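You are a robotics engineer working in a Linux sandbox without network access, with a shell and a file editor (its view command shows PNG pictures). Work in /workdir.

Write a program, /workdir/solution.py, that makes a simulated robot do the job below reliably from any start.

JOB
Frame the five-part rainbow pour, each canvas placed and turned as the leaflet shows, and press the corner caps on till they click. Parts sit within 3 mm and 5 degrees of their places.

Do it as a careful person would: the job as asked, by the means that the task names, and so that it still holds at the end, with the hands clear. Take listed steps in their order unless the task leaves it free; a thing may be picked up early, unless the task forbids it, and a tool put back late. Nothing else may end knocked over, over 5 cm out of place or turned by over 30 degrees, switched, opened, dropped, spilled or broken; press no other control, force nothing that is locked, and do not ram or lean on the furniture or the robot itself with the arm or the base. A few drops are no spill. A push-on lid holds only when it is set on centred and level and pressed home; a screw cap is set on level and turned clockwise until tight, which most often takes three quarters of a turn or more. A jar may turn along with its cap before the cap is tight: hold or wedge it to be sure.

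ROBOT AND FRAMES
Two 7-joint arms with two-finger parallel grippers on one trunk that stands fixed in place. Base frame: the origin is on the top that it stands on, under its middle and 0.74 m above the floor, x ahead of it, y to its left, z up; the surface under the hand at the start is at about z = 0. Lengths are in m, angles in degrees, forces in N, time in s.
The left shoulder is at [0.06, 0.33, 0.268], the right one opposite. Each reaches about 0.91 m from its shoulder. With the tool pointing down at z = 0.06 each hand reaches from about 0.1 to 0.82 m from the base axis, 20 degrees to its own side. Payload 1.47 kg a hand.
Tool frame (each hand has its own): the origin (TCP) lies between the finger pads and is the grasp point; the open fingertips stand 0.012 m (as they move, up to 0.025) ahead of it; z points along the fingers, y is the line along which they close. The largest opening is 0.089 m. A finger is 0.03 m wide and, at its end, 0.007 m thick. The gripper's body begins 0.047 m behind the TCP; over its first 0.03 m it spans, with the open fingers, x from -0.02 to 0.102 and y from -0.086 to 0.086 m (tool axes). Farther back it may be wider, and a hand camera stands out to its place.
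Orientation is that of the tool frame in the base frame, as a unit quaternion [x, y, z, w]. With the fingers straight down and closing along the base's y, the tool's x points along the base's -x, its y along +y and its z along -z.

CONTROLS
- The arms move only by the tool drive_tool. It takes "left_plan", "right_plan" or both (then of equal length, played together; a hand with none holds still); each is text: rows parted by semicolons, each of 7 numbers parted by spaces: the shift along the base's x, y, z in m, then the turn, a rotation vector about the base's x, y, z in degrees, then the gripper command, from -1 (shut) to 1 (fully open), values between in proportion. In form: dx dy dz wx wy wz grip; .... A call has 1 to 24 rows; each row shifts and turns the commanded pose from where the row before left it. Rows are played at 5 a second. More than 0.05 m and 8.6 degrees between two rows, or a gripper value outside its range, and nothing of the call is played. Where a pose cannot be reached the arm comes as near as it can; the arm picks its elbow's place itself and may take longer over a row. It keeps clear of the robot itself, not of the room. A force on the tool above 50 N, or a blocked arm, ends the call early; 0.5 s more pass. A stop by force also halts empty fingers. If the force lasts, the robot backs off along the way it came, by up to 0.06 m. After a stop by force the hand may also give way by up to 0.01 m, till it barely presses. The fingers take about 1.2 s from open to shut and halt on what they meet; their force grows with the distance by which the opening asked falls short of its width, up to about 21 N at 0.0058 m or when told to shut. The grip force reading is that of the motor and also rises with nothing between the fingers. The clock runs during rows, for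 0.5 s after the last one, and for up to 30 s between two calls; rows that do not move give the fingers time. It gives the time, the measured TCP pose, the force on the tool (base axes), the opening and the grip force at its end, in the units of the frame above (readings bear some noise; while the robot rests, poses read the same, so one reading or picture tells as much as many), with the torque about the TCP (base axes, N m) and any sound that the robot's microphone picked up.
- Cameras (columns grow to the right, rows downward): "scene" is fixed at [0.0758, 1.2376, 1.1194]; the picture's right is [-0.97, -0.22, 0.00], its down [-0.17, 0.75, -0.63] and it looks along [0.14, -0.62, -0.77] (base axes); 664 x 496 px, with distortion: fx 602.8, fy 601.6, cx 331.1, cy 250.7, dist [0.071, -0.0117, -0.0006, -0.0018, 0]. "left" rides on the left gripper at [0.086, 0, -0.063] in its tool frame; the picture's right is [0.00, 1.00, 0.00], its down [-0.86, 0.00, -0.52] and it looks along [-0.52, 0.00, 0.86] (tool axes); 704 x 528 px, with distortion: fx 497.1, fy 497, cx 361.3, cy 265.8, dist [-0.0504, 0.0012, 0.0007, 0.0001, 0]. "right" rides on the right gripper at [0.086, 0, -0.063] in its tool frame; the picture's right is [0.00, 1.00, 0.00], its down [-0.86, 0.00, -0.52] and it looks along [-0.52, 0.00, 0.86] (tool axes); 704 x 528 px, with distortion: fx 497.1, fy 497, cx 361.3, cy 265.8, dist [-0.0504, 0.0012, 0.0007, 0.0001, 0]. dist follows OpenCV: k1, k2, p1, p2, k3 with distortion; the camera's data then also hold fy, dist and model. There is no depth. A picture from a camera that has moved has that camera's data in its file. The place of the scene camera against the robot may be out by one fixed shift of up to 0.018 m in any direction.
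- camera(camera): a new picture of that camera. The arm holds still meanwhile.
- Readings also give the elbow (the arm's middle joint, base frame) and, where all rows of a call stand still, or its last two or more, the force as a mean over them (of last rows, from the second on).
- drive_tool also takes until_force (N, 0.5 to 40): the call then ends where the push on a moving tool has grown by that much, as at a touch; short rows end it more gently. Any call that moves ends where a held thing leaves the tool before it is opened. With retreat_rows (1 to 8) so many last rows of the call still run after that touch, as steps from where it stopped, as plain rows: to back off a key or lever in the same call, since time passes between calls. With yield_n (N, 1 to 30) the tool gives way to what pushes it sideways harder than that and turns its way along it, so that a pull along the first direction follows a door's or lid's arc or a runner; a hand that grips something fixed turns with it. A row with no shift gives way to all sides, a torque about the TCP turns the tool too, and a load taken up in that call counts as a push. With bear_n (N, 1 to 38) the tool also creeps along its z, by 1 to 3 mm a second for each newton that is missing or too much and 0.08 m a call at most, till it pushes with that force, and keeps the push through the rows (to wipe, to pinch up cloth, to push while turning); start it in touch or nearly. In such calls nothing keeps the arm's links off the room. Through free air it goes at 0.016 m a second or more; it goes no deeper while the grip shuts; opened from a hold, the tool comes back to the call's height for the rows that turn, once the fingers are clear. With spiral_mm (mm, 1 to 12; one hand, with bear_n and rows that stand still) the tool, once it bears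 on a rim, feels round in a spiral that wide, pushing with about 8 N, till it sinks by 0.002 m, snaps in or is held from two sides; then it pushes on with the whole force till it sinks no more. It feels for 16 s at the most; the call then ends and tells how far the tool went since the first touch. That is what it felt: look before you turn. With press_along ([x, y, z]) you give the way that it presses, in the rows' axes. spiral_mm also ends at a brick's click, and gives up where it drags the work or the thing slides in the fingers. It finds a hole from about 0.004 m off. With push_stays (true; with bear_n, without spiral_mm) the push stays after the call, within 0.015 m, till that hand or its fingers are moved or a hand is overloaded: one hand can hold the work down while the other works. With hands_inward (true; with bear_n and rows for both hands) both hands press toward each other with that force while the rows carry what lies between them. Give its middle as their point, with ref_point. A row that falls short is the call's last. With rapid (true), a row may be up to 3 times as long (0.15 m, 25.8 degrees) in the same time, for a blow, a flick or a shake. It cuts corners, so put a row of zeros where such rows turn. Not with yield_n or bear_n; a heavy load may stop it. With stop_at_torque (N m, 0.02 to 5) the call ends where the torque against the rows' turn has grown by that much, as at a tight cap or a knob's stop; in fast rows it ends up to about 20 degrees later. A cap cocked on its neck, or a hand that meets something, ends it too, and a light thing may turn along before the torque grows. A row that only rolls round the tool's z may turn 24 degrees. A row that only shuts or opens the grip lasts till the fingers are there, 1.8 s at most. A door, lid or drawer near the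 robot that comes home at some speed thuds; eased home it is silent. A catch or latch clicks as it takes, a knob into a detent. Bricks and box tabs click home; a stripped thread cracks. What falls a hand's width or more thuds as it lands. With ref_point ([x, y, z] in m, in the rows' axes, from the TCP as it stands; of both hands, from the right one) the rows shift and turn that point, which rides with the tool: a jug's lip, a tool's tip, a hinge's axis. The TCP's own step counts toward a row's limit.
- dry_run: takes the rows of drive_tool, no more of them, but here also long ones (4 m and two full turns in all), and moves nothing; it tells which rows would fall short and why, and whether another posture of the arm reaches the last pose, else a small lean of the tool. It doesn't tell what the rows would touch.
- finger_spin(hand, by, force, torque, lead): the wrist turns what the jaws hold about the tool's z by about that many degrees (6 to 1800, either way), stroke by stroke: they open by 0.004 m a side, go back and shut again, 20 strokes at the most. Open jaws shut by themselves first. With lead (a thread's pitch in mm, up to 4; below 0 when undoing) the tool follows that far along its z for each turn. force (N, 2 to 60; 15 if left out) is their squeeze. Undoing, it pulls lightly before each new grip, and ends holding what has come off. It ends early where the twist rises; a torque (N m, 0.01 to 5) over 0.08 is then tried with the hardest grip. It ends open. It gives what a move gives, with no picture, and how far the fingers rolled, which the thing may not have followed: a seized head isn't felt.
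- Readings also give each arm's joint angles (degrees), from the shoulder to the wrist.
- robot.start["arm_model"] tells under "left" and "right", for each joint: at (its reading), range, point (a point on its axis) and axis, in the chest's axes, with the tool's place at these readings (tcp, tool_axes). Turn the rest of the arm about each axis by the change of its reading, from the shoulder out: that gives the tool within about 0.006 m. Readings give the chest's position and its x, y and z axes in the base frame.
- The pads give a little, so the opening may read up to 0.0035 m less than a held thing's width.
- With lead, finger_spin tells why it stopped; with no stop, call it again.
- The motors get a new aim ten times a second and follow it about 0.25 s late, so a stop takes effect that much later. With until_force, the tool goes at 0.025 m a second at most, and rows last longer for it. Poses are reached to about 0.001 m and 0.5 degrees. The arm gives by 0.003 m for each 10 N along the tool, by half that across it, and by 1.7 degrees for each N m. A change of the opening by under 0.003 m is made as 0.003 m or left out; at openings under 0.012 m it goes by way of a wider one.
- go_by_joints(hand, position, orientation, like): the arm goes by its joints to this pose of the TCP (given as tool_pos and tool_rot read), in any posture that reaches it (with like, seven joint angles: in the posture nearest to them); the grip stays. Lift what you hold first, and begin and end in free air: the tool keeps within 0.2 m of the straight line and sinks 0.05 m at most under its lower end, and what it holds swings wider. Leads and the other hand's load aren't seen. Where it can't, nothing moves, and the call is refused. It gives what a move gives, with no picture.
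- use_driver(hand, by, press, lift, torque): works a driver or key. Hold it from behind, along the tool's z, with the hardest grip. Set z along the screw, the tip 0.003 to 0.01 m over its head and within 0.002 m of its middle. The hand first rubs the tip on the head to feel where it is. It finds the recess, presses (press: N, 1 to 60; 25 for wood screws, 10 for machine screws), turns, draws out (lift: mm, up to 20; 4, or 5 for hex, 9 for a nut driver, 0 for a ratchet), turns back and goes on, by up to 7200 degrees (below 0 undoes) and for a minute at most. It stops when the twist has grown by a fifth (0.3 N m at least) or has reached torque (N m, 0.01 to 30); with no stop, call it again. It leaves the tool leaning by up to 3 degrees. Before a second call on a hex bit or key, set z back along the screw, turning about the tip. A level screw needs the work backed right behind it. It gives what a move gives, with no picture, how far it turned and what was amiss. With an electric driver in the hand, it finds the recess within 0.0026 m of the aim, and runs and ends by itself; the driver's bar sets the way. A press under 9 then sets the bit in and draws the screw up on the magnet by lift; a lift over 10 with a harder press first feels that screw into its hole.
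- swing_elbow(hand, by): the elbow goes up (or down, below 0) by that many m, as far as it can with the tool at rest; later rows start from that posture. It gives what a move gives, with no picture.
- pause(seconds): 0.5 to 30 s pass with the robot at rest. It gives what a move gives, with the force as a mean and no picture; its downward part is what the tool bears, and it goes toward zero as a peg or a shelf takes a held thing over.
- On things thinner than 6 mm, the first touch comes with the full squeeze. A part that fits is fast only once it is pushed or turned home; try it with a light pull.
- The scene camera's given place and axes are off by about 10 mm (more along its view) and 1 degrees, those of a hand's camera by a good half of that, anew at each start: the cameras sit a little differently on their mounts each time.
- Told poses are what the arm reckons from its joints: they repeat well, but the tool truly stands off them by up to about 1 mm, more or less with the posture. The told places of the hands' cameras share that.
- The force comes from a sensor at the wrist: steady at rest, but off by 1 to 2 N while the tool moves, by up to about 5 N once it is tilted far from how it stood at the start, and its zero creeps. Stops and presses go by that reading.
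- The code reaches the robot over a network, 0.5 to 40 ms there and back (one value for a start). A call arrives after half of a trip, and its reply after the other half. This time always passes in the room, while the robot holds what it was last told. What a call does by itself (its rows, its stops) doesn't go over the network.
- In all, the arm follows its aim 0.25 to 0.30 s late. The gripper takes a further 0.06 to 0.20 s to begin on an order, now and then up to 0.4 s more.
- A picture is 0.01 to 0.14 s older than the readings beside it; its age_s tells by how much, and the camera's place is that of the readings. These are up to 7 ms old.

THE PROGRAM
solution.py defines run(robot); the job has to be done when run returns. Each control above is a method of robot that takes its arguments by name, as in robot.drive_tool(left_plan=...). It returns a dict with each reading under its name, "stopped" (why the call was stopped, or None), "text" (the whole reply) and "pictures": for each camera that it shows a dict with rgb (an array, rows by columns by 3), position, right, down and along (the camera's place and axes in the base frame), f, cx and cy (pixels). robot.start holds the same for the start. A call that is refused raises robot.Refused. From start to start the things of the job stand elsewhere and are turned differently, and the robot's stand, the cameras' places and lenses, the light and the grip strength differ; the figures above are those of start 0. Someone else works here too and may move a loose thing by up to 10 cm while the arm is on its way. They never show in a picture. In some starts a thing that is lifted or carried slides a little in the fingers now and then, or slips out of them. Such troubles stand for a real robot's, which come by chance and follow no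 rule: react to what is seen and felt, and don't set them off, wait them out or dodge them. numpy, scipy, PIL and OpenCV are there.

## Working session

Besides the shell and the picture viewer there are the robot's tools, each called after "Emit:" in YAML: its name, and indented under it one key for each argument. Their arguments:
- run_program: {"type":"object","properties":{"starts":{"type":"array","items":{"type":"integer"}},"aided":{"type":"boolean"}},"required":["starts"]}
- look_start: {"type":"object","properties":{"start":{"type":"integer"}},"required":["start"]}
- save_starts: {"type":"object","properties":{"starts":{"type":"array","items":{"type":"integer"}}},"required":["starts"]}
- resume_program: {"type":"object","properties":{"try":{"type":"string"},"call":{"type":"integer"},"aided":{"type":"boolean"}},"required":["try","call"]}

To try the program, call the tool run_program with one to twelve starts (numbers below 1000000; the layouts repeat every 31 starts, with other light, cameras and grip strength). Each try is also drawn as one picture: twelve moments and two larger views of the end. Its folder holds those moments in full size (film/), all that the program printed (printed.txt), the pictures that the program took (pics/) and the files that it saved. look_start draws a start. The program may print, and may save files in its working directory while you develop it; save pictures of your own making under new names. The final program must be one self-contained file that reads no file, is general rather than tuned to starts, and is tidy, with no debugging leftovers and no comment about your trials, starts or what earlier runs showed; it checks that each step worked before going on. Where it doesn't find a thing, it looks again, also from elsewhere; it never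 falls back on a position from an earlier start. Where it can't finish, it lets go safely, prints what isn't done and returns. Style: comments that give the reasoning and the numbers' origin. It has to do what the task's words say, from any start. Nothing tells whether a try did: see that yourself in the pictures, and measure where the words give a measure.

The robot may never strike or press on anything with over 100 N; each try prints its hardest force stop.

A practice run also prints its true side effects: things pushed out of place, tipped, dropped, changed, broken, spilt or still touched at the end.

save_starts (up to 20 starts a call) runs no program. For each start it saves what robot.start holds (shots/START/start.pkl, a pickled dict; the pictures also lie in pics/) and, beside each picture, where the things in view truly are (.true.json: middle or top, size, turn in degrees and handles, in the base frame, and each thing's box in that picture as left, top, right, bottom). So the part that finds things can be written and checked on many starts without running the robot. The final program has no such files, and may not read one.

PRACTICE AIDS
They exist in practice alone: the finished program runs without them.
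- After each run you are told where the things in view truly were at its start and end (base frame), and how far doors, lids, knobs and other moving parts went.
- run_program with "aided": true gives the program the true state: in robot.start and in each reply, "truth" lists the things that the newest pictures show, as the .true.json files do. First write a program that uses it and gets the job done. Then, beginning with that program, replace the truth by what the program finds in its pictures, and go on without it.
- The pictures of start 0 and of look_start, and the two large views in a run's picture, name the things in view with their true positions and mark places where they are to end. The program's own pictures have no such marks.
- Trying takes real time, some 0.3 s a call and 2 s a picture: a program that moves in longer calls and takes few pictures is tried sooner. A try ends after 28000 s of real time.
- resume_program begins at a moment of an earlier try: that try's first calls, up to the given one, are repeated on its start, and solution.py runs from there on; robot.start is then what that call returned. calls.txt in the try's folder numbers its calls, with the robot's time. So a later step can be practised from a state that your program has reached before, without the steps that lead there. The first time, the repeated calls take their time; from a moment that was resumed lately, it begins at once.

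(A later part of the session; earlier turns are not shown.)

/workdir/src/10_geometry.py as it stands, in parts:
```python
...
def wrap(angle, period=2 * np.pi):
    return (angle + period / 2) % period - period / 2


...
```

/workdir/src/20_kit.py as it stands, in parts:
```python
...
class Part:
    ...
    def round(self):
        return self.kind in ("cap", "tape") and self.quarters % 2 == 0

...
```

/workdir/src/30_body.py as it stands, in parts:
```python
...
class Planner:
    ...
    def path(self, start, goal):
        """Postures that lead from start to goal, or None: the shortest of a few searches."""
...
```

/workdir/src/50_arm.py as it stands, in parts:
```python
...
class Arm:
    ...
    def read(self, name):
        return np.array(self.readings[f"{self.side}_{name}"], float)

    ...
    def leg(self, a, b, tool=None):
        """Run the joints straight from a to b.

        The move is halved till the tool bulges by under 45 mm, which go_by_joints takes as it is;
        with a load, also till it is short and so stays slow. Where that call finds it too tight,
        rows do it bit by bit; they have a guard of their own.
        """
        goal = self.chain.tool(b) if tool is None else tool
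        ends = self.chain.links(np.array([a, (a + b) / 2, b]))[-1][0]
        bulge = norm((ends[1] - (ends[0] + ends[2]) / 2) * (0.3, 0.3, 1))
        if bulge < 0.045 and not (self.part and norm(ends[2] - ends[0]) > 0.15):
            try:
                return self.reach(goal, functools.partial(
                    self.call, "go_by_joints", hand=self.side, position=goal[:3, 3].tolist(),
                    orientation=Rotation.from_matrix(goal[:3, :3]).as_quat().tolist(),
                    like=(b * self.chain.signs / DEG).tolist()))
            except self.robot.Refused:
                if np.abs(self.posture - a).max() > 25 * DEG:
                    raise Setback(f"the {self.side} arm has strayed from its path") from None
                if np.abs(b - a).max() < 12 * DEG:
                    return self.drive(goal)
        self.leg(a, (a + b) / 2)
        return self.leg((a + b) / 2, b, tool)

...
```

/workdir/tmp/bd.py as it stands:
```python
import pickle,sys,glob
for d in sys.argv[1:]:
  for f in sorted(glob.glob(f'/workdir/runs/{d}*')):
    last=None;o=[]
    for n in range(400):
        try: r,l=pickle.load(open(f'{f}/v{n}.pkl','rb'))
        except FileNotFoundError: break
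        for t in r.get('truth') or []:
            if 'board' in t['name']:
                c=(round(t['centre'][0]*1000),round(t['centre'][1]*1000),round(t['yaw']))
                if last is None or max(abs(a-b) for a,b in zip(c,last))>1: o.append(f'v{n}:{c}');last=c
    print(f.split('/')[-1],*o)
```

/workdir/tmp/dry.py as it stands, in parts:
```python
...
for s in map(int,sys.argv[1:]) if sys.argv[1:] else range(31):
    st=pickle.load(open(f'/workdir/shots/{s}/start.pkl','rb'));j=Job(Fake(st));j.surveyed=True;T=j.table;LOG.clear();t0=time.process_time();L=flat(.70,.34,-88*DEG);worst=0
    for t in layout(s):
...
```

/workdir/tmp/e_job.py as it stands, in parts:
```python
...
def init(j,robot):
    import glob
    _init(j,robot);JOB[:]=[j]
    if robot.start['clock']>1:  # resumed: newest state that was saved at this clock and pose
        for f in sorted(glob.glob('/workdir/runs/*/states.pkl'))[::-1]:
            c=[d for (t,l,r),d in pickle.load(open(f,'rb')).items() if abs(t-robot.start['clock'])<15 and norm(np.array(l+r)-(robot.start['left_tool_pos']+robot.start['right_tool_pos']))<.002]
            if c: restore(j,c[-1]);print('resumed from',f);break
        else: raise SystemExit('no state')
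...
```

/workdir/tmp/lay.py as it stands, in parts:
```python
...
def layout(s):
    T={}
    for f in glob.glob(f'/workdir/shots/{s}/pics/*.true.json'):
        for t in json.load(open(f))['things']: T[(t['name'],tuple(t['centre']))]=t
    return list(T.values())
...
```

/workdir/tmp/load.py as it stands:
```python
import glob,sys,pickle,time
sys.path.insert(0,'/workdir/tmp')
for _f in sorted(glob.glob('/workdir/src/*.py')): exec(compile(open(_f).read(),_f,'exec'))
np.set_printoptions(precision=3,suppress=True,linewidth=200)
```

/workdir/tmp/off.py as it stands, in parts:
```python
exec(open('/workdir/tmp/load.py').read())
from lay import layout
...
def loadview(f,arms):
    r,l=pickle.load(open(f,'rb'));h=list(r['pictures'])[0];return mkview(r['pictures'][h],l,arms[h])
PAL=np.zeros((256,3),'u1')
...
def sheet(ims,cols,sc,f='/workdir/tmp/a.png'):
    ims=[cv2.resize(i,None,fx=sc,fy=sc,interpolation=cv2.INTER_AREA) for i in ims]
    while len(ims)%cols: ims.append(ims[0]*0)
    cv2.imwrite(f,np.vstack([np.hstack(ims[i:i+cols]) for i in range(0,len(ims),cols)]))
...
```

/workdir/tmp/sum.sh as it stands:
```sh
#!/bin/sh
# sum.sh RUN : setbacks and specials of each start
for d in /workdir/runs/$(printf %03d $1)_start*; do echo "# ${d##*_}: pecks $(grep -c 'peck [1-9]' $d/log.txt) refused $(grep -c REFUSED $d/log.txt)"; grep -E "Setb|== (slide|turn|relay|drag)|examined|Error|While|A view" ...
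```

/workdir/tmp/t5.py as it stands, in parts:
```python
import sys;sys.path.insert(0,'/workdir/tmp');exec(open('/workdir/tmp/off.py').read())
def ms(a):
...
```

Emit:
run_program:
  starts: [24,14,25,17,9,29]
  aided: true

```text
start 24: the program ran to its end; ended at 342 s after 235 calls; force stops 0; side effects: none; picture: runs/037_start24/film.png
truly, at the start (base frame, m): frame backboard middle [0.18, 0.17, 0.02], turned -4.0 degrees; red mini canvas middle [0.288, -0.094, 0.008], turned -89.0 degrees; yellow mini canvas middle [0.182, 0.376, 0.008], turned -48.0 degrees; green mini canvas middle [0.304, -0.277, 0.008], turned -100.0 degrees; blue mini canvas middle [0.393, 0.494, 0.008], turned -86.0 degrees; purple mini canvas middle [0.4, 0.353, 0.008], turned 120.0 degrees; long frame rail middle [0.425, 0.082, 0.01], turned -89.0 degrees; short frame rail middle [0.179, 0.553, 0.01], turned -54.0 degrees; long frame rail middle [0.518, 0.199, 0.01], turned -90.0 degrees; short frame rail middle [0.478, -0.207, 0.01], turned -15.0 degrees; corner cap middle [0.475, -0.365, 0.008], turned -140.0 degrees; corner cap middle [0.481, -0.124, 0.008], turned 68.0 degrees; corner cap middle [0.416, -0.326, 0.008], turned -6.0 degrees; corner cap middle [0.041, -0.109, 0.008], turned 26.0 degrees; frame leaflet middle [0.697, 0.117, 0.133], turned -88.0 degrees
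truly, at the end (base frame, m): frame backboard middle [0.18, 0.171, 0.02], turned -4.0 degrees; red mini canvas middle [0.045, 0.181, 0.019], turned -4.0 degrees; yellow mini canvas middle [0.113, 0.176, 0.019], turned -4.0 degrees; green mini canvas middle [0.18, 0.171, 0.019], turned -4.0 degrees; blue mini canvas middle [0.248, 0.166, 0.019], turned -4.0 degrees; purple mini canvas middle [0.316, 0.162, 0.019], turned -4.0 degrees; long frame rail middle [0.45, 0.174, 0.01], turned 90.0 degrees; long frame rail middle [0.175, 0.096, 0.021], turned -4.0 degrees; short frame rail middle [0.478, -0.207, 0.01], turned -15.0 degrees; corner cap middle [0.475, -0.365, 0.008], turned -140.0 degrees; corner cap middle [0.481, -0.124, 0.008], turned 68.0 degrees; corner cap middle [0.416, -0.326, 0.008], turned -6.0 degrees
Setback: no arm gets at the place of the long rail
Setback: no arm gets at the place of the long rail
Setback: no arm gets at the place of the long rail
Setback: no arm gets at the place of the long rail
Setback: no arm gets at the place of the long rail
Not done: long rail, long rail, short rail, short rail, cap, cap, cap, cap cpu 71

start 14: the program ran to its end; ended at 534 s after 444 calls; force stops 0; side effects: none; picture: runs/037_start14/film.png
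truly, at the start (base frame, m): frame backboard middle [0.308, 0.182, 0.02], turned -93.0 degrees; red mini canvas middle [0.384, -0.304, 0.008], turned 20.0 degrees; yellow mini canvas middle [0.318, 0.46, 0.008], turned 82.0 degrees; green mini canvas middle [0.241, -0.22, 0.008], turned -151.0 degrees; blue mini canvas middle [0.357, 0.612, 0.008], turned -136.0 degrees; purple mini canvas middle [0.641, 0.444, 0.008], turned -120.0 degrees; long frame rail middle [0.435, 0.2, 0.01], turned -90.0 degrees; short frame rail middle [0.115, 0.449, 0.01], turned -22.0 degrees; long frame rail middle [0.482, 0.212, 0.01], turned 89.0 degrees; short frame rail middle [0.262, -0.093, 0.01], turned -21.0 degrees; corner cap middle [0.107, -0.019, 0.008], turned 7.0 degrees; corner cap middle [0.464, -0.085, 0.008], turned -123.0 degrees; corner cap middle [0.425, -0.094, 0.008], turned 50.0 degrees; corner cap middle [0.501, -0.034, 0.008], turned -140.0 degrees; frame leaflet middle [0.67, 0.129, 0.133], turned -86.0 degrees
truly, at the end (base frame, m): frame backboard middle [0.308, 0.182, 0.02], turned -93.0 degrees; red mini canvas middle [0.315, 0.318, 0.019], turned -93.0 degrees; yellow mini canvas middle [0.312, 0.25, 0.019], turned -93.0 degrees; green mini canvas middle [0.308, 0.182, 0.019], turned -93.0 degrees; blue mini canvas middle [0.304, 0.114, 0.019], turned -93.0 degrees; purple mini canvas middle [0.301, 0.047, 0.019], turned -93.0 degrees; long frame rail middle [0.232, 0.186, 0.021], turned -93.0 degrees; short frame rail middle [0.115, 0.449, 0.01], turned -22.0 degrees; long frame rail middle [0.383, 0.178, 0.021], turned -93.0 degrees; short frame rail middle [0.297, -0.004, 0.021], turned -3.0 degrees; corner cap middle [0.464, -0.085, 0.008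], turned -123.0 degrees; corner cap middle [0.425, -0.094, 0.008], turned 50.0 degrees; corner cap middle [0.501, -0.034, 0.008], turned -140.0 degrees
Setback: left arm: it fell short of its aim
Setback: left arm: it fell short of its aim
Setback: left arm: it fell short of its aim
Setback: left arm: it fell short of its aim
Setback: left arm: it fell short of its aim
Not done: short rail, short rail, cap, cap, cap, cap cpu 41

start 25: the program ran to its end; ended at 4031 s after 2509 calls; force stops 0; side effects: none; picture: runs/037_start25/film.png
truly, at the start (base frame, m): frame backboard middle [0.255, 0.2, 0.02], turned -90.0 degrees; red mini canvas middle [0.151, -0.067, 0.008], turned -152.0 degrees; yellow mini canvas middle [0.289, 0.534, 0.008], turned -91.0 degrees; green mini canvas middle [0.279, -0.188, 0.008], turned -62.0 degrees; blue mini canvas middle [0.064, 0.571, 0.008], turned 163.0 degrees; purple mini canvas middle [0.51, 0.517, 0.008], turned 162.0 degrees; long frame rail middle [0.388, 0.231, 0.01], turned -87.0 degrees; short frame rail middle [0.123, 0.456, 0.01], turned 21.0 degrees; long frame rail middle [0.437, 0.211, 0.01], turned -91.0 degrees; short frame rail middle [0.071, 0.134, 0.01], turned 136.0 degrees; corner cap middle [0.198, -0.287, 0.008], turned 23.0 degrees; corner cap middle [0.397, -0.235, 0.008], turned 38.0 degrees; corner cap middle [0.486, -0.024, 0.008], turned -147.0 degrees; corner cap middle [0.482, 0.156, 0.008], turned 152.0 degrees; frame leaflet middle [0.646, 0.125, 0.133], turned -92.0 degrees
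truly, at the end (base frame, m): frame backboard middle [0.255, 0.2, 0.02], turned -90.0 degrees; yellow mini canvas middle [0.289, 0.534, 0.008], turned -91.0 degrees; green mini canvas middle [0.255, 0.2, 0.019], turned -90.0 degrees; blue mini canvas middle [0.255, 0.132, 0.019], turned -90.0 degrees; purple mini canvas middle [0.256, 0.064, 0.019], turned -90.0 degrees; long frame rail middle [0.388, 0.231, 0.01], turned -87.0 degrees; short frame rail middle [0.123, 0.456, 0.01], turned 21.0 degrees; long frame rail middle [0.437, 0.211, 0.01], turned -91.0 degrees; corner cap middle [0.198, -0.287, 0.008], turned 23.0 degrees; corner cap middle [0.397, -0.235, 0.008], turned 38.0 degrees; corner cap middle [0.486, -0.024, 0.008], turned -147.0 degrees; corner cap middle [0.482, 0.156, 0.008], turned 152.0 degrees
Setback: a blue canvas is not to be found
Setback: a blue canvas is not to be found
Setback: a blue canvas is not to be found
Setback: a blue canvas is not to be found
Setback: a blue canvas is not to be found
Not done: red canvas, yellow canvas, green canvas, blue canvas, purple canvas, long rail, long rail, short rai cpu 632

start 17: the program ran to its end; ended at 915 s after 666 calls; force stops 2, the hardest at 130 N; side effects: none; picture: runs/037_start17/film.png
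truly, at the start (base frame, m): frame backboard middle [0.377, -0.213, 0.02], turned -44.0 degrees; red mini canvas middle [0.621, -0.459, 0.008], turned 172.0 degrees; yellow mini canvas middle [0.011, -0.163, 0.008], turned -24.0 degrees; green mini canvas middle [0.429, -0.651, 0.008], turned 15.0 degrees; blue mini canvas middle [0.19, -0.029, 0.008], turned 123.0 degrees; purple mini canvas middle [0.156, 0.147, 0.008], turned 54.0 degrees; long frame rail middle [0.493, -0.104, 0.01], turned -46.0 degrees; short frame rail middle [0.28, 0.189, 0.01], turned -74.0 degrees; long frame rail middle [0.512, -0.048, 0.01], turned -46.0 degrees; short frame rail middle [0.32, -0.456, 0.01], turned -18.0 degrees; corner cap middle [0.71, -0.358, 0.008], turned -13.0 degrees; corner cap middle [0.611, -0.281, 0.008], turned -62.0 degrees; corner cap middle [0.771, -0.315, 0.008], turned -52.0 degrees; corner cap middle [0.754, -0.258, 0.008], turned 20.0 degrees; frame leaflet middle [0.623, 0.029, 0.133], turned -46.0 degrees
truly, at the end (base frame, m): frame backboard middle [0.378, -0.213, 0.02], turned -44.0 degrees; red mini canvas middle [0.281, -0.118, 0.019], turned -44.0 degrees; yellow mini canvas middle [0.329, -0.166, 0.019], turned -44.0 degrees; green mini canvas middle [0.378, -0.213, 0.019], turned -44.0 degrees; blue mini canvas middle [0.426, -0.26, 0.019], turned -44.0 degrees; purple mini canvas middle [0.475, -0.307, 0.019], turned -44.0 degrees; long frame rail middle [0.43, -0.16, 0.021], turned 136.0 degrees; short frame rail middle [0.245, -0.084, 0.021], turned -134.0 degrees; long frame rail middle [0.325, -0.267, 0.021], turned 136.0 degrees; short frame rail middle [0.511, -0.343, 0.021], turned 46.0 degrees; corner cap middle [0.563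, -0.29, 0.039], turned -122.0 degrees; corner cap middle [0.458, -0.397, 0.039], turned -98.0 degrees; corner cap middle [0.192, -0.137, 0.039], turned 81.0 degrees; corner cap middle [0.297, -0.029, 0.039], turned 70.0 degrees
Setback: right arm: it fell short of its aim
Setback: left arm: it fell short of its aim
Setback: left arm: it fell short of its aim
Setback: left arm: it fell short of its aim
Setback: left arm: stopped (left hand): the force on the tool passed its limit at 82 N (the readings are from 
The frame is finished. cpu 80

start 9: the program ran to its end; ended at 627 s after 451 calls; force stops 0; side effects: none; picture: runs/037_start9/film.png
truly, at the start (base frame, m): frame backboard middle [0.316, 0.103, 0.02], turned -88.0 degrees; red mini canvas middle [0.258, -0.317, 0.008], turned 112.0 degrees; yellow mini canvas middle [0.522, 0.454, 0.008], turned 84.0 degrees; green mini canvas middle [0.444, -0.358, 0.008], turned -17.0 degrees; blue mini canvas middle [0.306, 0.627, 0.008], turned 23.0 degrees; purple mini canvas middle [0.348, 0.385, 0.008], turned 156.0 degrees; long frame rail middle [0.438, 0.106, 0.01], turned -90.0 degrees; short frame rail middle [0.44, 0.541, 0.01], turned 2.0 degrees; long frame rail middle [0.135, 0.104, 0.01], turned -93.0 degrees; short frame rail middle [0.332, -0.127, 0.01], turned 5.0 degrees; corner cap middle [0.481, -0.247, 0.008], turned -41.0 degrees; corner cap middle [0.127, -0.123, 0.008], turned -18.0 degrees; corner cap middle [0.414, -0.226, 0.008], turned -114.0 degrees; corner cap middle [0.27, -0.19, 0.008], turned 59.0 degrees; frame leaflet middle [0.627, 0.08, 0.133], turned -110.0 degrees
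truly, at the end (base frame, m): frame backboard middle [0.316, 0.103, 0.02], turned -88.0 degrees; red mini canvas middle [0.311, 0.239, 0.019], turned -88.0 degrees; yellow mini canvas middle [0.313, 0.171, 0.019], turned -88.0 degrees; green mini canvas middle [0.316, 0.103, 0.019], turned -88.0 degrees; blue mini canvas middle [0.319, 0.035, 0.019], turned -88.0 degrees; purple mini canvas middle [0.322, -0.033, 0.019], turned -88.0 degrees; long frame rail middle [0.391, 0.106, 0.021], turned -88.0 degrees; short frame rail middle [0.322, -0.083, 0.021], turned 2.0 degrees; long frame rail middle [0.241, 0.1, 0.021], turned -88.0 degrees; short frame rail middle [0.309, 0.289, 0.021], turned -178.0 degrees; corner cap middle [0.398, -0.08, 0.039], turned -83.0 degrees; corner cap middle [0.234, 0.286, 0.039], turned -27.0 degrees; corner cap middle [0.248, -0.086, 0.039], turned -116.0 degrees; corner cap middle [0.384, 0.292, 0.039], turned 101.0 degrees
Setback: right arm: stopped (right hand): the held thing left the tool; the commanded pose is now the measured
The frame is finished. cpu 37

start 29: the program ran to its end; ended at 644 s after 460 calls; force stops 0; side effects: none; picture: runs/037_start29/film.png
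truly, at the start (base frame, m): frame backboard middle [0.25, 0.01, 0.02], turned 116.0 degrees; red mini canvas middle [0.591, -0.394, 0.008], turned -50.0 degrees; yellow mini canvas middle [0.21, 0.318, 0.008], turned 13.0 degrees; green mini canvas middle [0.431, -0.431, 0.008], turned -112.0 degrees; blue mini canvas middle [0.304, 0.447, 0.008], turned 121.0 degrees; purple mini canvas middle [0.512, 0.386, 0.008], turned -157.0 degrees; long frame rail middle [0.552, 0.007, 0.01], turned 91.0 degrees; short frame rail middle [0.405, 0.269, 0.01], turned 6.0 degrees; long frame rail middle [0.484, 0.013, 0.01], turned -97.0 degrees; short frame rail middle [0.276, -0.33, 0.01], turned 11.0 degrees; corner cap middle [0.3, -0.261, 0.008], turned -16.0 degrees; corner cap middle [0.479, -0.247, 0.008], turned -162.0 degrees; frame leaflet middle [0.701, -0.07, 0.133], turned -86.0 degrees; masking tape middle [0.72, -0.56, 0.013], turned -70.0 degrees
truly, at the end (base frame, m): frame backboard middle [0.25, 0.01, 0.02], turned 116.0 degrees; red mini canvas middle [0.19, 0.132, 0.019], turned -63.0 degrees; yellow mini canvas middle [0.219, 0.071, 0.019], turned -64.0 degrees; long frame rail middle [0.182, -0.023, 0.021], turned 116.0 degrees; long frame rail middle [0.318, 0.043, 0.021], turned -64.0 degrees; short frame rail middle [0.167, 0.177, 0.021], turned -154.0 degrees; corner cap middle [0.234, 0.21, 0.039], turned 95.0 degrees; corner cap middle [0.4, -0.123, 0.039], turned -142.0 degrees
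Setback: the fingers met something on their way down to the short rail
The frame is finished. cpu 44
```

```bash
cd /workdir; tmp/sum.sh 37 100 25; python3 tmp/bd.py 037
```

```text
# start14: pecks 0 refused 40
A viewpoint is left out: the left arm has strayed from its path
20 ! left arm: it fell short of its aim
# start17: pecks 13 refused 4
! the fingers did not close on the short rail
v62 examined 0.94 0 [368.6 221.72 -0.2] 104.50 6.61
! right arm: the held thing left the tool; the commanded pose is now the measured one
v89 examined 0.53 0 [387.22 -90.91 3.38] -78.48 0.48
A viewpoint is left out: left arm: the force on the tool passed its limit at 130 N (the readings are
v110 examined 0.62 1 [387.92 -89.41 1.31] 96.41 1.93
v110 == drag cap right [28.17 20.78 0.] 3.90
! right arm: it fell short of its aim
v114 examined 0.58 0 [387.3 -91.51 4.28] -5.22 1.29
v114 == drag cap left [20.19 28.59 0.] 3.90
! left arm: it fell short of its aim
v118 examined 0.74 1 [391.39 -84.25 -0.32] -79.69 6.69
v118 == drag cap left [34.43 6.27 0.] 0.30
! left arm: it fell short of its aim
v122 examined 0.74 1 [391.86 -84.48 0.18] -72.95 5.56
v122 == drag cap left [7.84 34.11 0.] 0.30
! left arm: it fell short of its aim
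v126 examined 0.73 1 [390.88 -77.24 0.24] -76.40 4.69
v126 == relay cap left left [0.35 0.05] 3.00
v128 == turn cap 1 right [0.25 0.03]
v134 examined 0.86 0 [249.98 41.77 -0.14] -131.29 0.79
! left arm: the force on the tool passed its limit at 82 N (the readings are from after the stop); t
# start24: pecks 5 refused 3
v31 == relay yellow canvas left left [0.42 0.47] 2.50
! the long rail does not go down into its place
19 ! no arm gets at the place of the long rail
# start25: pecks 0 refused 48
! the blue canvas does not lie in the fingers as it should
v46 examined 0.11 0 [256.42 140. 8.26] -6.57 3.40
v66 examined 0.28 0 [257.9 133.34 2.65] -89.90 4.91
v75 examined 0.08 0 [253.06 141.52 10.84] -0.48 0.40
! a blue canvas is not to be found
v97 examined 0.20 0 [254.14 141.03 6.77] -0.13 6.10
v116 examined 0.40 0 [258.79 135.1 6.99] -88.71 7.85
A viewpoint is left out: the left arm has strayed from its path
! a blue canvas is not to be found
v144 examined 0.13 0 [235.28 136.78 20.1] -91.70 14.03
v163 examined 0.09 0 [255.08 140.17 7.18] -0.24 4.90
v176 examined 0.16 0 [252.09 140.93 5.77] -1.44 4.81
! a blue canvas is not to be found
v193 examined 0.16 0 [250.65 140.94 3.76] -2.06 2.88
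v212 examined 0.65 0 [255.63 134.48 15.9] -90.25 10.63
! the fingers met something on their way down to the blue canvas
v217 examined 0.16 0 [253.53 139.58 2.59] -0.93 4.38
v236 examined 0.08 0 [251.79 141.73 4.35] -1.24 3.72
v243 examined 0.24 0 [245.97 139.68 7.06] -1.98 5.59
! a blue canvas is not to be found
v268 examined 0.16 0 [253.19 139.66 0.81] 0.06 1.23
v286 examined 0.11 0 [254.16 139.68 -0.92] -0.54 2.04
! a blue canvas is not to be found
v314 examined 0.21 0 [254.62 154.21 -1.41] 0.06 4.93
A viewpoint is left out: the right arm has strayed from its path
# start29: pecks 0 refused 0
! the fingers met something on their way down to the short rail
v58 examined 0.91 0 [462.46 308.06 -0.15] 6.53 0.26
# start9: pecks 7 refused 0
! right arm: the held thing left the tool; the commanded pose is now the measured one
v22 examined 0.80 0 [484.4 -322.88 0.3] 21.42 0.29
037_start14 v0:(308, 182, -93)
037_start17 v0:(377, -213, -44)
037_start24 v0:(180, 170, -4)
037_start25 v0:(255, 200, -90)
037_start29 v0:(250, 10, 116)
037_start9 v0:(316, 103, -88)
```

```bash
cd /workdir
grep -B5 -A2 "passed its limit" runs/037_start17/moves.txt | cut -c1-150; grep -B2 "passed its limit" runs/037_start17/log.txt | cut -c1-420; ls runs/037_start17 | grep -v "^v[0-9]"; for n in $(grep "passed its limit" runs/037_start17/moves.txt | cut -d' ' -f1); do grep -E "^ *($((n-1))|$n)\b" runs/037_start17/calls.txt | cut -c1-500; done
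```

```text
464 597.9 go_by l [0.3609, 0.0199, 0.2716] w 0.0888 g 0.0 F [0.2, 0.7, -0.7]  
466 599.6 go_by l [0.366, -0.0551, 0.1001] w 0.0888 g 0.0 F [0.0, 0.4, -0.7]  
468 600.9 go_by l [0.3715, -0.0645, 0.1044] w 0.0888 g 0.0 F [0.1, 0.5, -0.5]  
470 603.6 go_by l [0.4314, 0.1429, 0.3492] w 0.0888 g 0.1 F [0.1, 0.3, -0.5]  
471 606.6 go_by l [0.3737, 0.37, 0.3168] w 0.0888 g 0.1 F [0.4, 0.3, -0.5]  
472 607.8 go_by l [0.3217, 0.4485, 0.2682] w 0.0888 g 0.1 F [0.5, 0.6, -0.4]  stopped (left hand): the force on the tool passed its limit at 130 N (
473 609.7 go_by l [0.274, 0.3257, 0.3522] w 0.0888 g 0.0 F [0.6, 0.4, -0.5]  
474 611.9 go_by l [0.4099, -0.0752, 0.1034] w 0.0888 g 0.1 F [0.5, 0.4, -0.7]  
--
600 829.3 go_by r [0.2314, 0.0081, 0.0993] w 0.0888 g 0.0 F [0.2, -0.4, -0.4]  
602 830.4 go_by r [0.2371, 0.0174, 0.1034] w 0.0888 g 0.0 F [0.1, -0.5, -0.3]  
604 833.2 go_by r [0.2749, 0.0274, 0.1037] w 0.0888 g 0.0 F [-0.2, -0.4, -0.1]  
606 838.3 go_by r [0.3855, -0.3956, 0.1571] w 0.0888 g 0.0 F [-0.1, -0.5, -0.1]  
607 840.5 go_by r [0.082, -0.5757, 0.1699] w 0.0888 g 0.1 F [-0.1, -0.7, -0.2]  
608 842.0 go_by l [0.2452, 0.5323, 0.1567] w 0.0248 g 0.0 F [0.1, 0.5, -1.0]  stopped (left hand): the force on the tool passed its limit at 82 N (t
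609 844.7 go_by l [0.2503, 0.041, 0.0926] w 0.0248 g 0.1 F [0.2, 0.6, -0.6]  
610 845.4 drive l [0.2505, 0.0411, 0.0927] w 0.0248 g 0.0 F [0.1, 0.7, -0.8]  
   v89 attitudes [0.53 0.43 0.35 0.27 0.33 0.37 0.23 0.43 0.48 0.38 0.42 0.39 0.22 0.39]
   v89 examined 0.53 0 [387.22 -90.91   3.38] -78.48 0.48
A viewpoint is left out: left arm: stopped (left hand): the force on the tool passed its limit at 130 N (the readings are from after the stop); the commanded pose is now the measured one
--
   v134 advance call 605 t 833.20
   v134 == cap left 0.08 0.00
Setback: left arm: stopped (left hand): the force on the tool passed its limit at 82 N (the readings are from after the stop); the commanded pose is now the measured one
calls.txt
film
film.png
log.txt
moves.txt
pics
printed.txt
solution.py
states.pkl
471 606.6 s go_by_joints
472 607.8 s go_by_joints
607 840.5 s go_by_joints
608 842.0 s go_by_joints
```

View /workdir/runs/037_start17/film.png

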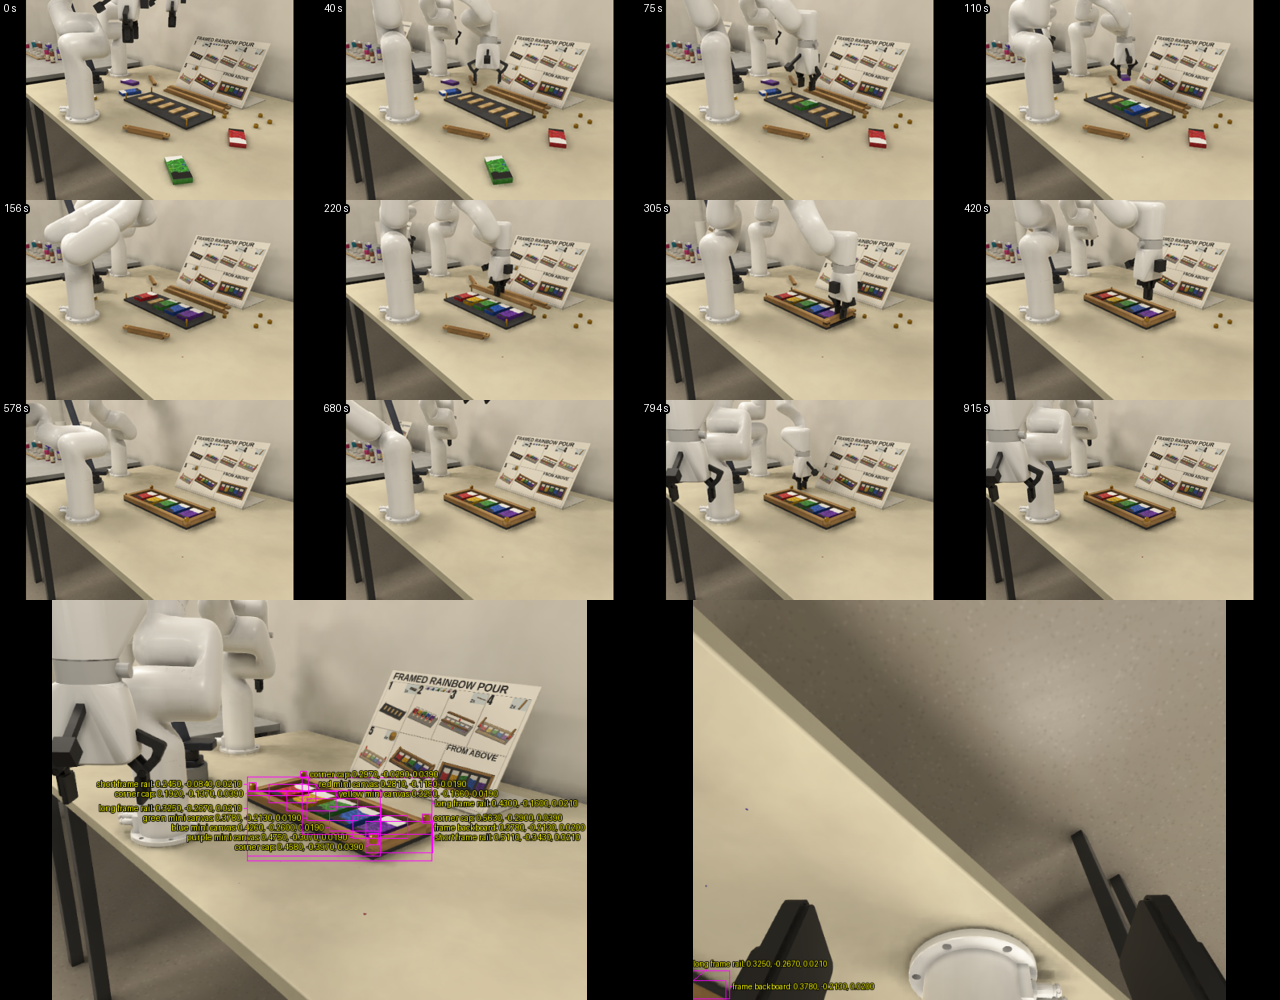

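```bash
cd /workdir; cat > tmp/t6.py <<'E'
import sys,glob;sys.path.insert(0,'/workdir/tmp');exec(open('/workdir/tmp/off.py').read())
ims=[]
for s in range(31):
    L=layout(s);lf=[t for t in L if 'leaf' in t['name']];lr=[int(wrap(t['yaw']+90,180)-90) for t in L if 'long' in t['name']];tp=[t['centre'][:2] for t in L if 'tape' in t['name']]
    st=pickle.load(open(f'/workdir/shots/{s}/start.pkl','rb'))
    print(s,[(*t['centre'][:2],int(t['yaw'])) for t in lf],lr,tp,np.round(st['left_tool_pos'][:2],2),np.round(st['right_tool_pos'][:2],2),np.round(st['pictures']['scene']['position'],2))
    im=st['pictures']['scene']['rgb'][...,::-1].copy();im=cv2.resize(im,(664,496));cv2.putText(im,str(s),(5,50),0,2,(255,0,255),4);ims.append(im)
sheet(ims,6,.37)
E
python3 tmp/t6.py
```

```text
0 [] [-91, -90] [[0.72, -0.26]] [0.2 0.7] [ 0.46 -0.01] [0.08 1.24 1.12]
1 [(0.697, 0.316, -86)] [-88, -91] [] [0.13 0.72] [0.5  0.01] [-0.07 -0.19  0.96]
2 [(0.697, 0.119, -89)] [-90, -90] [] [0.42 0.18] [ 0.42 -0.18] [-0.03  0.49  1.45]
3 [(0.697, 0.091, -90)] [-87, -90] [] [0.41 0.21] [ 0.37 -0.13] [-0.1  -0.23  0.89]
4 [(0.66, 0.293, -89)] [-96, -85] [] [0.42 0.37] [ 0.39 -0.04] [-0.03 -0.23  0.91]
5 [(0.657, 0.071, -77)] [-90, -88] [[0.72, -0.41]] [0.44 0.15] [ 0.5 -0.3] [ 0.05 -0.46  0.93]
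6 [(0.696, 0.186, -89)] [-79, -93] [] [0.36 0.28] [ 0.46 -0.06] [-0.18 -0.01  1.4 ]
7 [(0.676, -0.031, -134)] [-140, -137] [] [0.46 0.27] [ 0.39 -0.07] [-0.63 -0.13  0.93]
8 [(0.656, 0.149, -90)] [-91, -90] [[0.72, -0.36]] [0.39 0.25] [ 0.48 -0.12] [ 0.1  -0.68  0.48]
9 [(0.627, 0.08, -110)] [-90, -93] [] [0.37 0.11] [ 0.4  -0.23] [-0.22 -0.33  0.91]
10 [(0.685, 0.219, -91)] [-87, -86] [] [0.35 0.31] [ 0.39 -0.05] [-0.18 -0.29  0.83]
11 [(0.614, 0.224, -93)] [-89, -86] [[0.67, -0.31]] [0.39 0.25] [ 0.45 -0.12] [-0.25 -0.41  0.72]
12 [(0.689, 0.001, -94)] [-90, -87] [[0.72, -0.56]] [0.39 0.05] [ 0.45 -0.39] [0.11 0.78 0.72]
13 [(0.671, 0.221, -89)] [-90, -89] [] [0.39 0.25] [ 0.37 -0.12] [ 0.03 -0.27  0.97]
14 [(0.67, 0.129, -86)] [-90, -91] [] [0.56 0.31] [ 0.37 -0.12] [ 0.15 -0.73  0.5 ]
15 [(0.669, 0.319, -96)] [-81, -89] [] [0.39 0.25] [ 0.38 -0.1 ] [-0.12 -0.27  0.91]
16 [(0.645, 0.384, -86)] [-90, -87] [] [0.48 0.24] [ 0.38 -0.1 ] [0.02 1.08 0.68]
17 [(0.623, 0.029, -46)] [-46, -46] [] [ 0.39 -0.05] [ 0.27 -0.42] [ 0.42 -1.21  0.41]
18 [(0.64, 0.265, -99)] [-90, -90] [] [0.48 0.24] [ 0.37 -0.12] [-0.05 -0.26  0.96]
19 [(0.698, 0.031, -87)] [-91, -96] [] [0.45 0.1 ] [ 0.4 -0.3] [-0.23 -0.43  0.83]
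20 [(0.604, 0.196, -78)] [-86, -93] [] [0.42 0.32] [ 0.39 -0.06] [-0.04  0.13  1.18]
21 [(0.698, 0.18, -85)] [-91, -87] [] [0.4  0.24] [ 0.49 -0.08] [ 0.1  -0.64  0.5 ]
22 [(0.624, 0.275, -88)] [-87, -90] [] [0.48 0.44] [ 0.46 -0.  ] [-0.27  1.04  1.16]
23 [(0.702, 0.237, -93)] [-90, -92] [[0.72, -0.36]] [0.41 0.21] [ 0.43 -0.17] [-0.14  0.28  1.45]
24 [(0.697, 0.117, -88)] [-89, -90] [] [0.45 0.11] [ 0.39 -0.25] [-0.08 -0.34  0.98]
25 [(0.646, 0.125, -92)] [-87, -91] [] [0.37 0.28] [ 0.46 -0.04] [0.13 0.94 0.71]
26 [(0.628, 0.382, -81)] [-95, -90] [[0.67, -0.31]] [0.47 0.43] [ 0.46 -0.03] [-0.17  1.05  0.71]
27 [(0.599, 0.244, -96)] [-88, -86] [] [0.35 0.18] [ 0.38 -0.08] [-0.    1.    0.69]
28 [(0.699, 0.197, -88)] [-92, -92] [] [0.41 0.21] [ 0.38 -0.09] [ 0.15 -0.67  0.4 ]
29 [(0.701, -0.07, -86)] [-89, -97] [[0.72, -0.56]] [ 0.46 -0.  ] [ 0.4 -0.5] [-0.01  0.87  0.51]
30 [(0.625, 0.342, -92)] [-92, -86] [[0.67, -0.31]] [0.4  0.24] [ 0.46 -0.08] [-0.2  -0.26  0.97]
```

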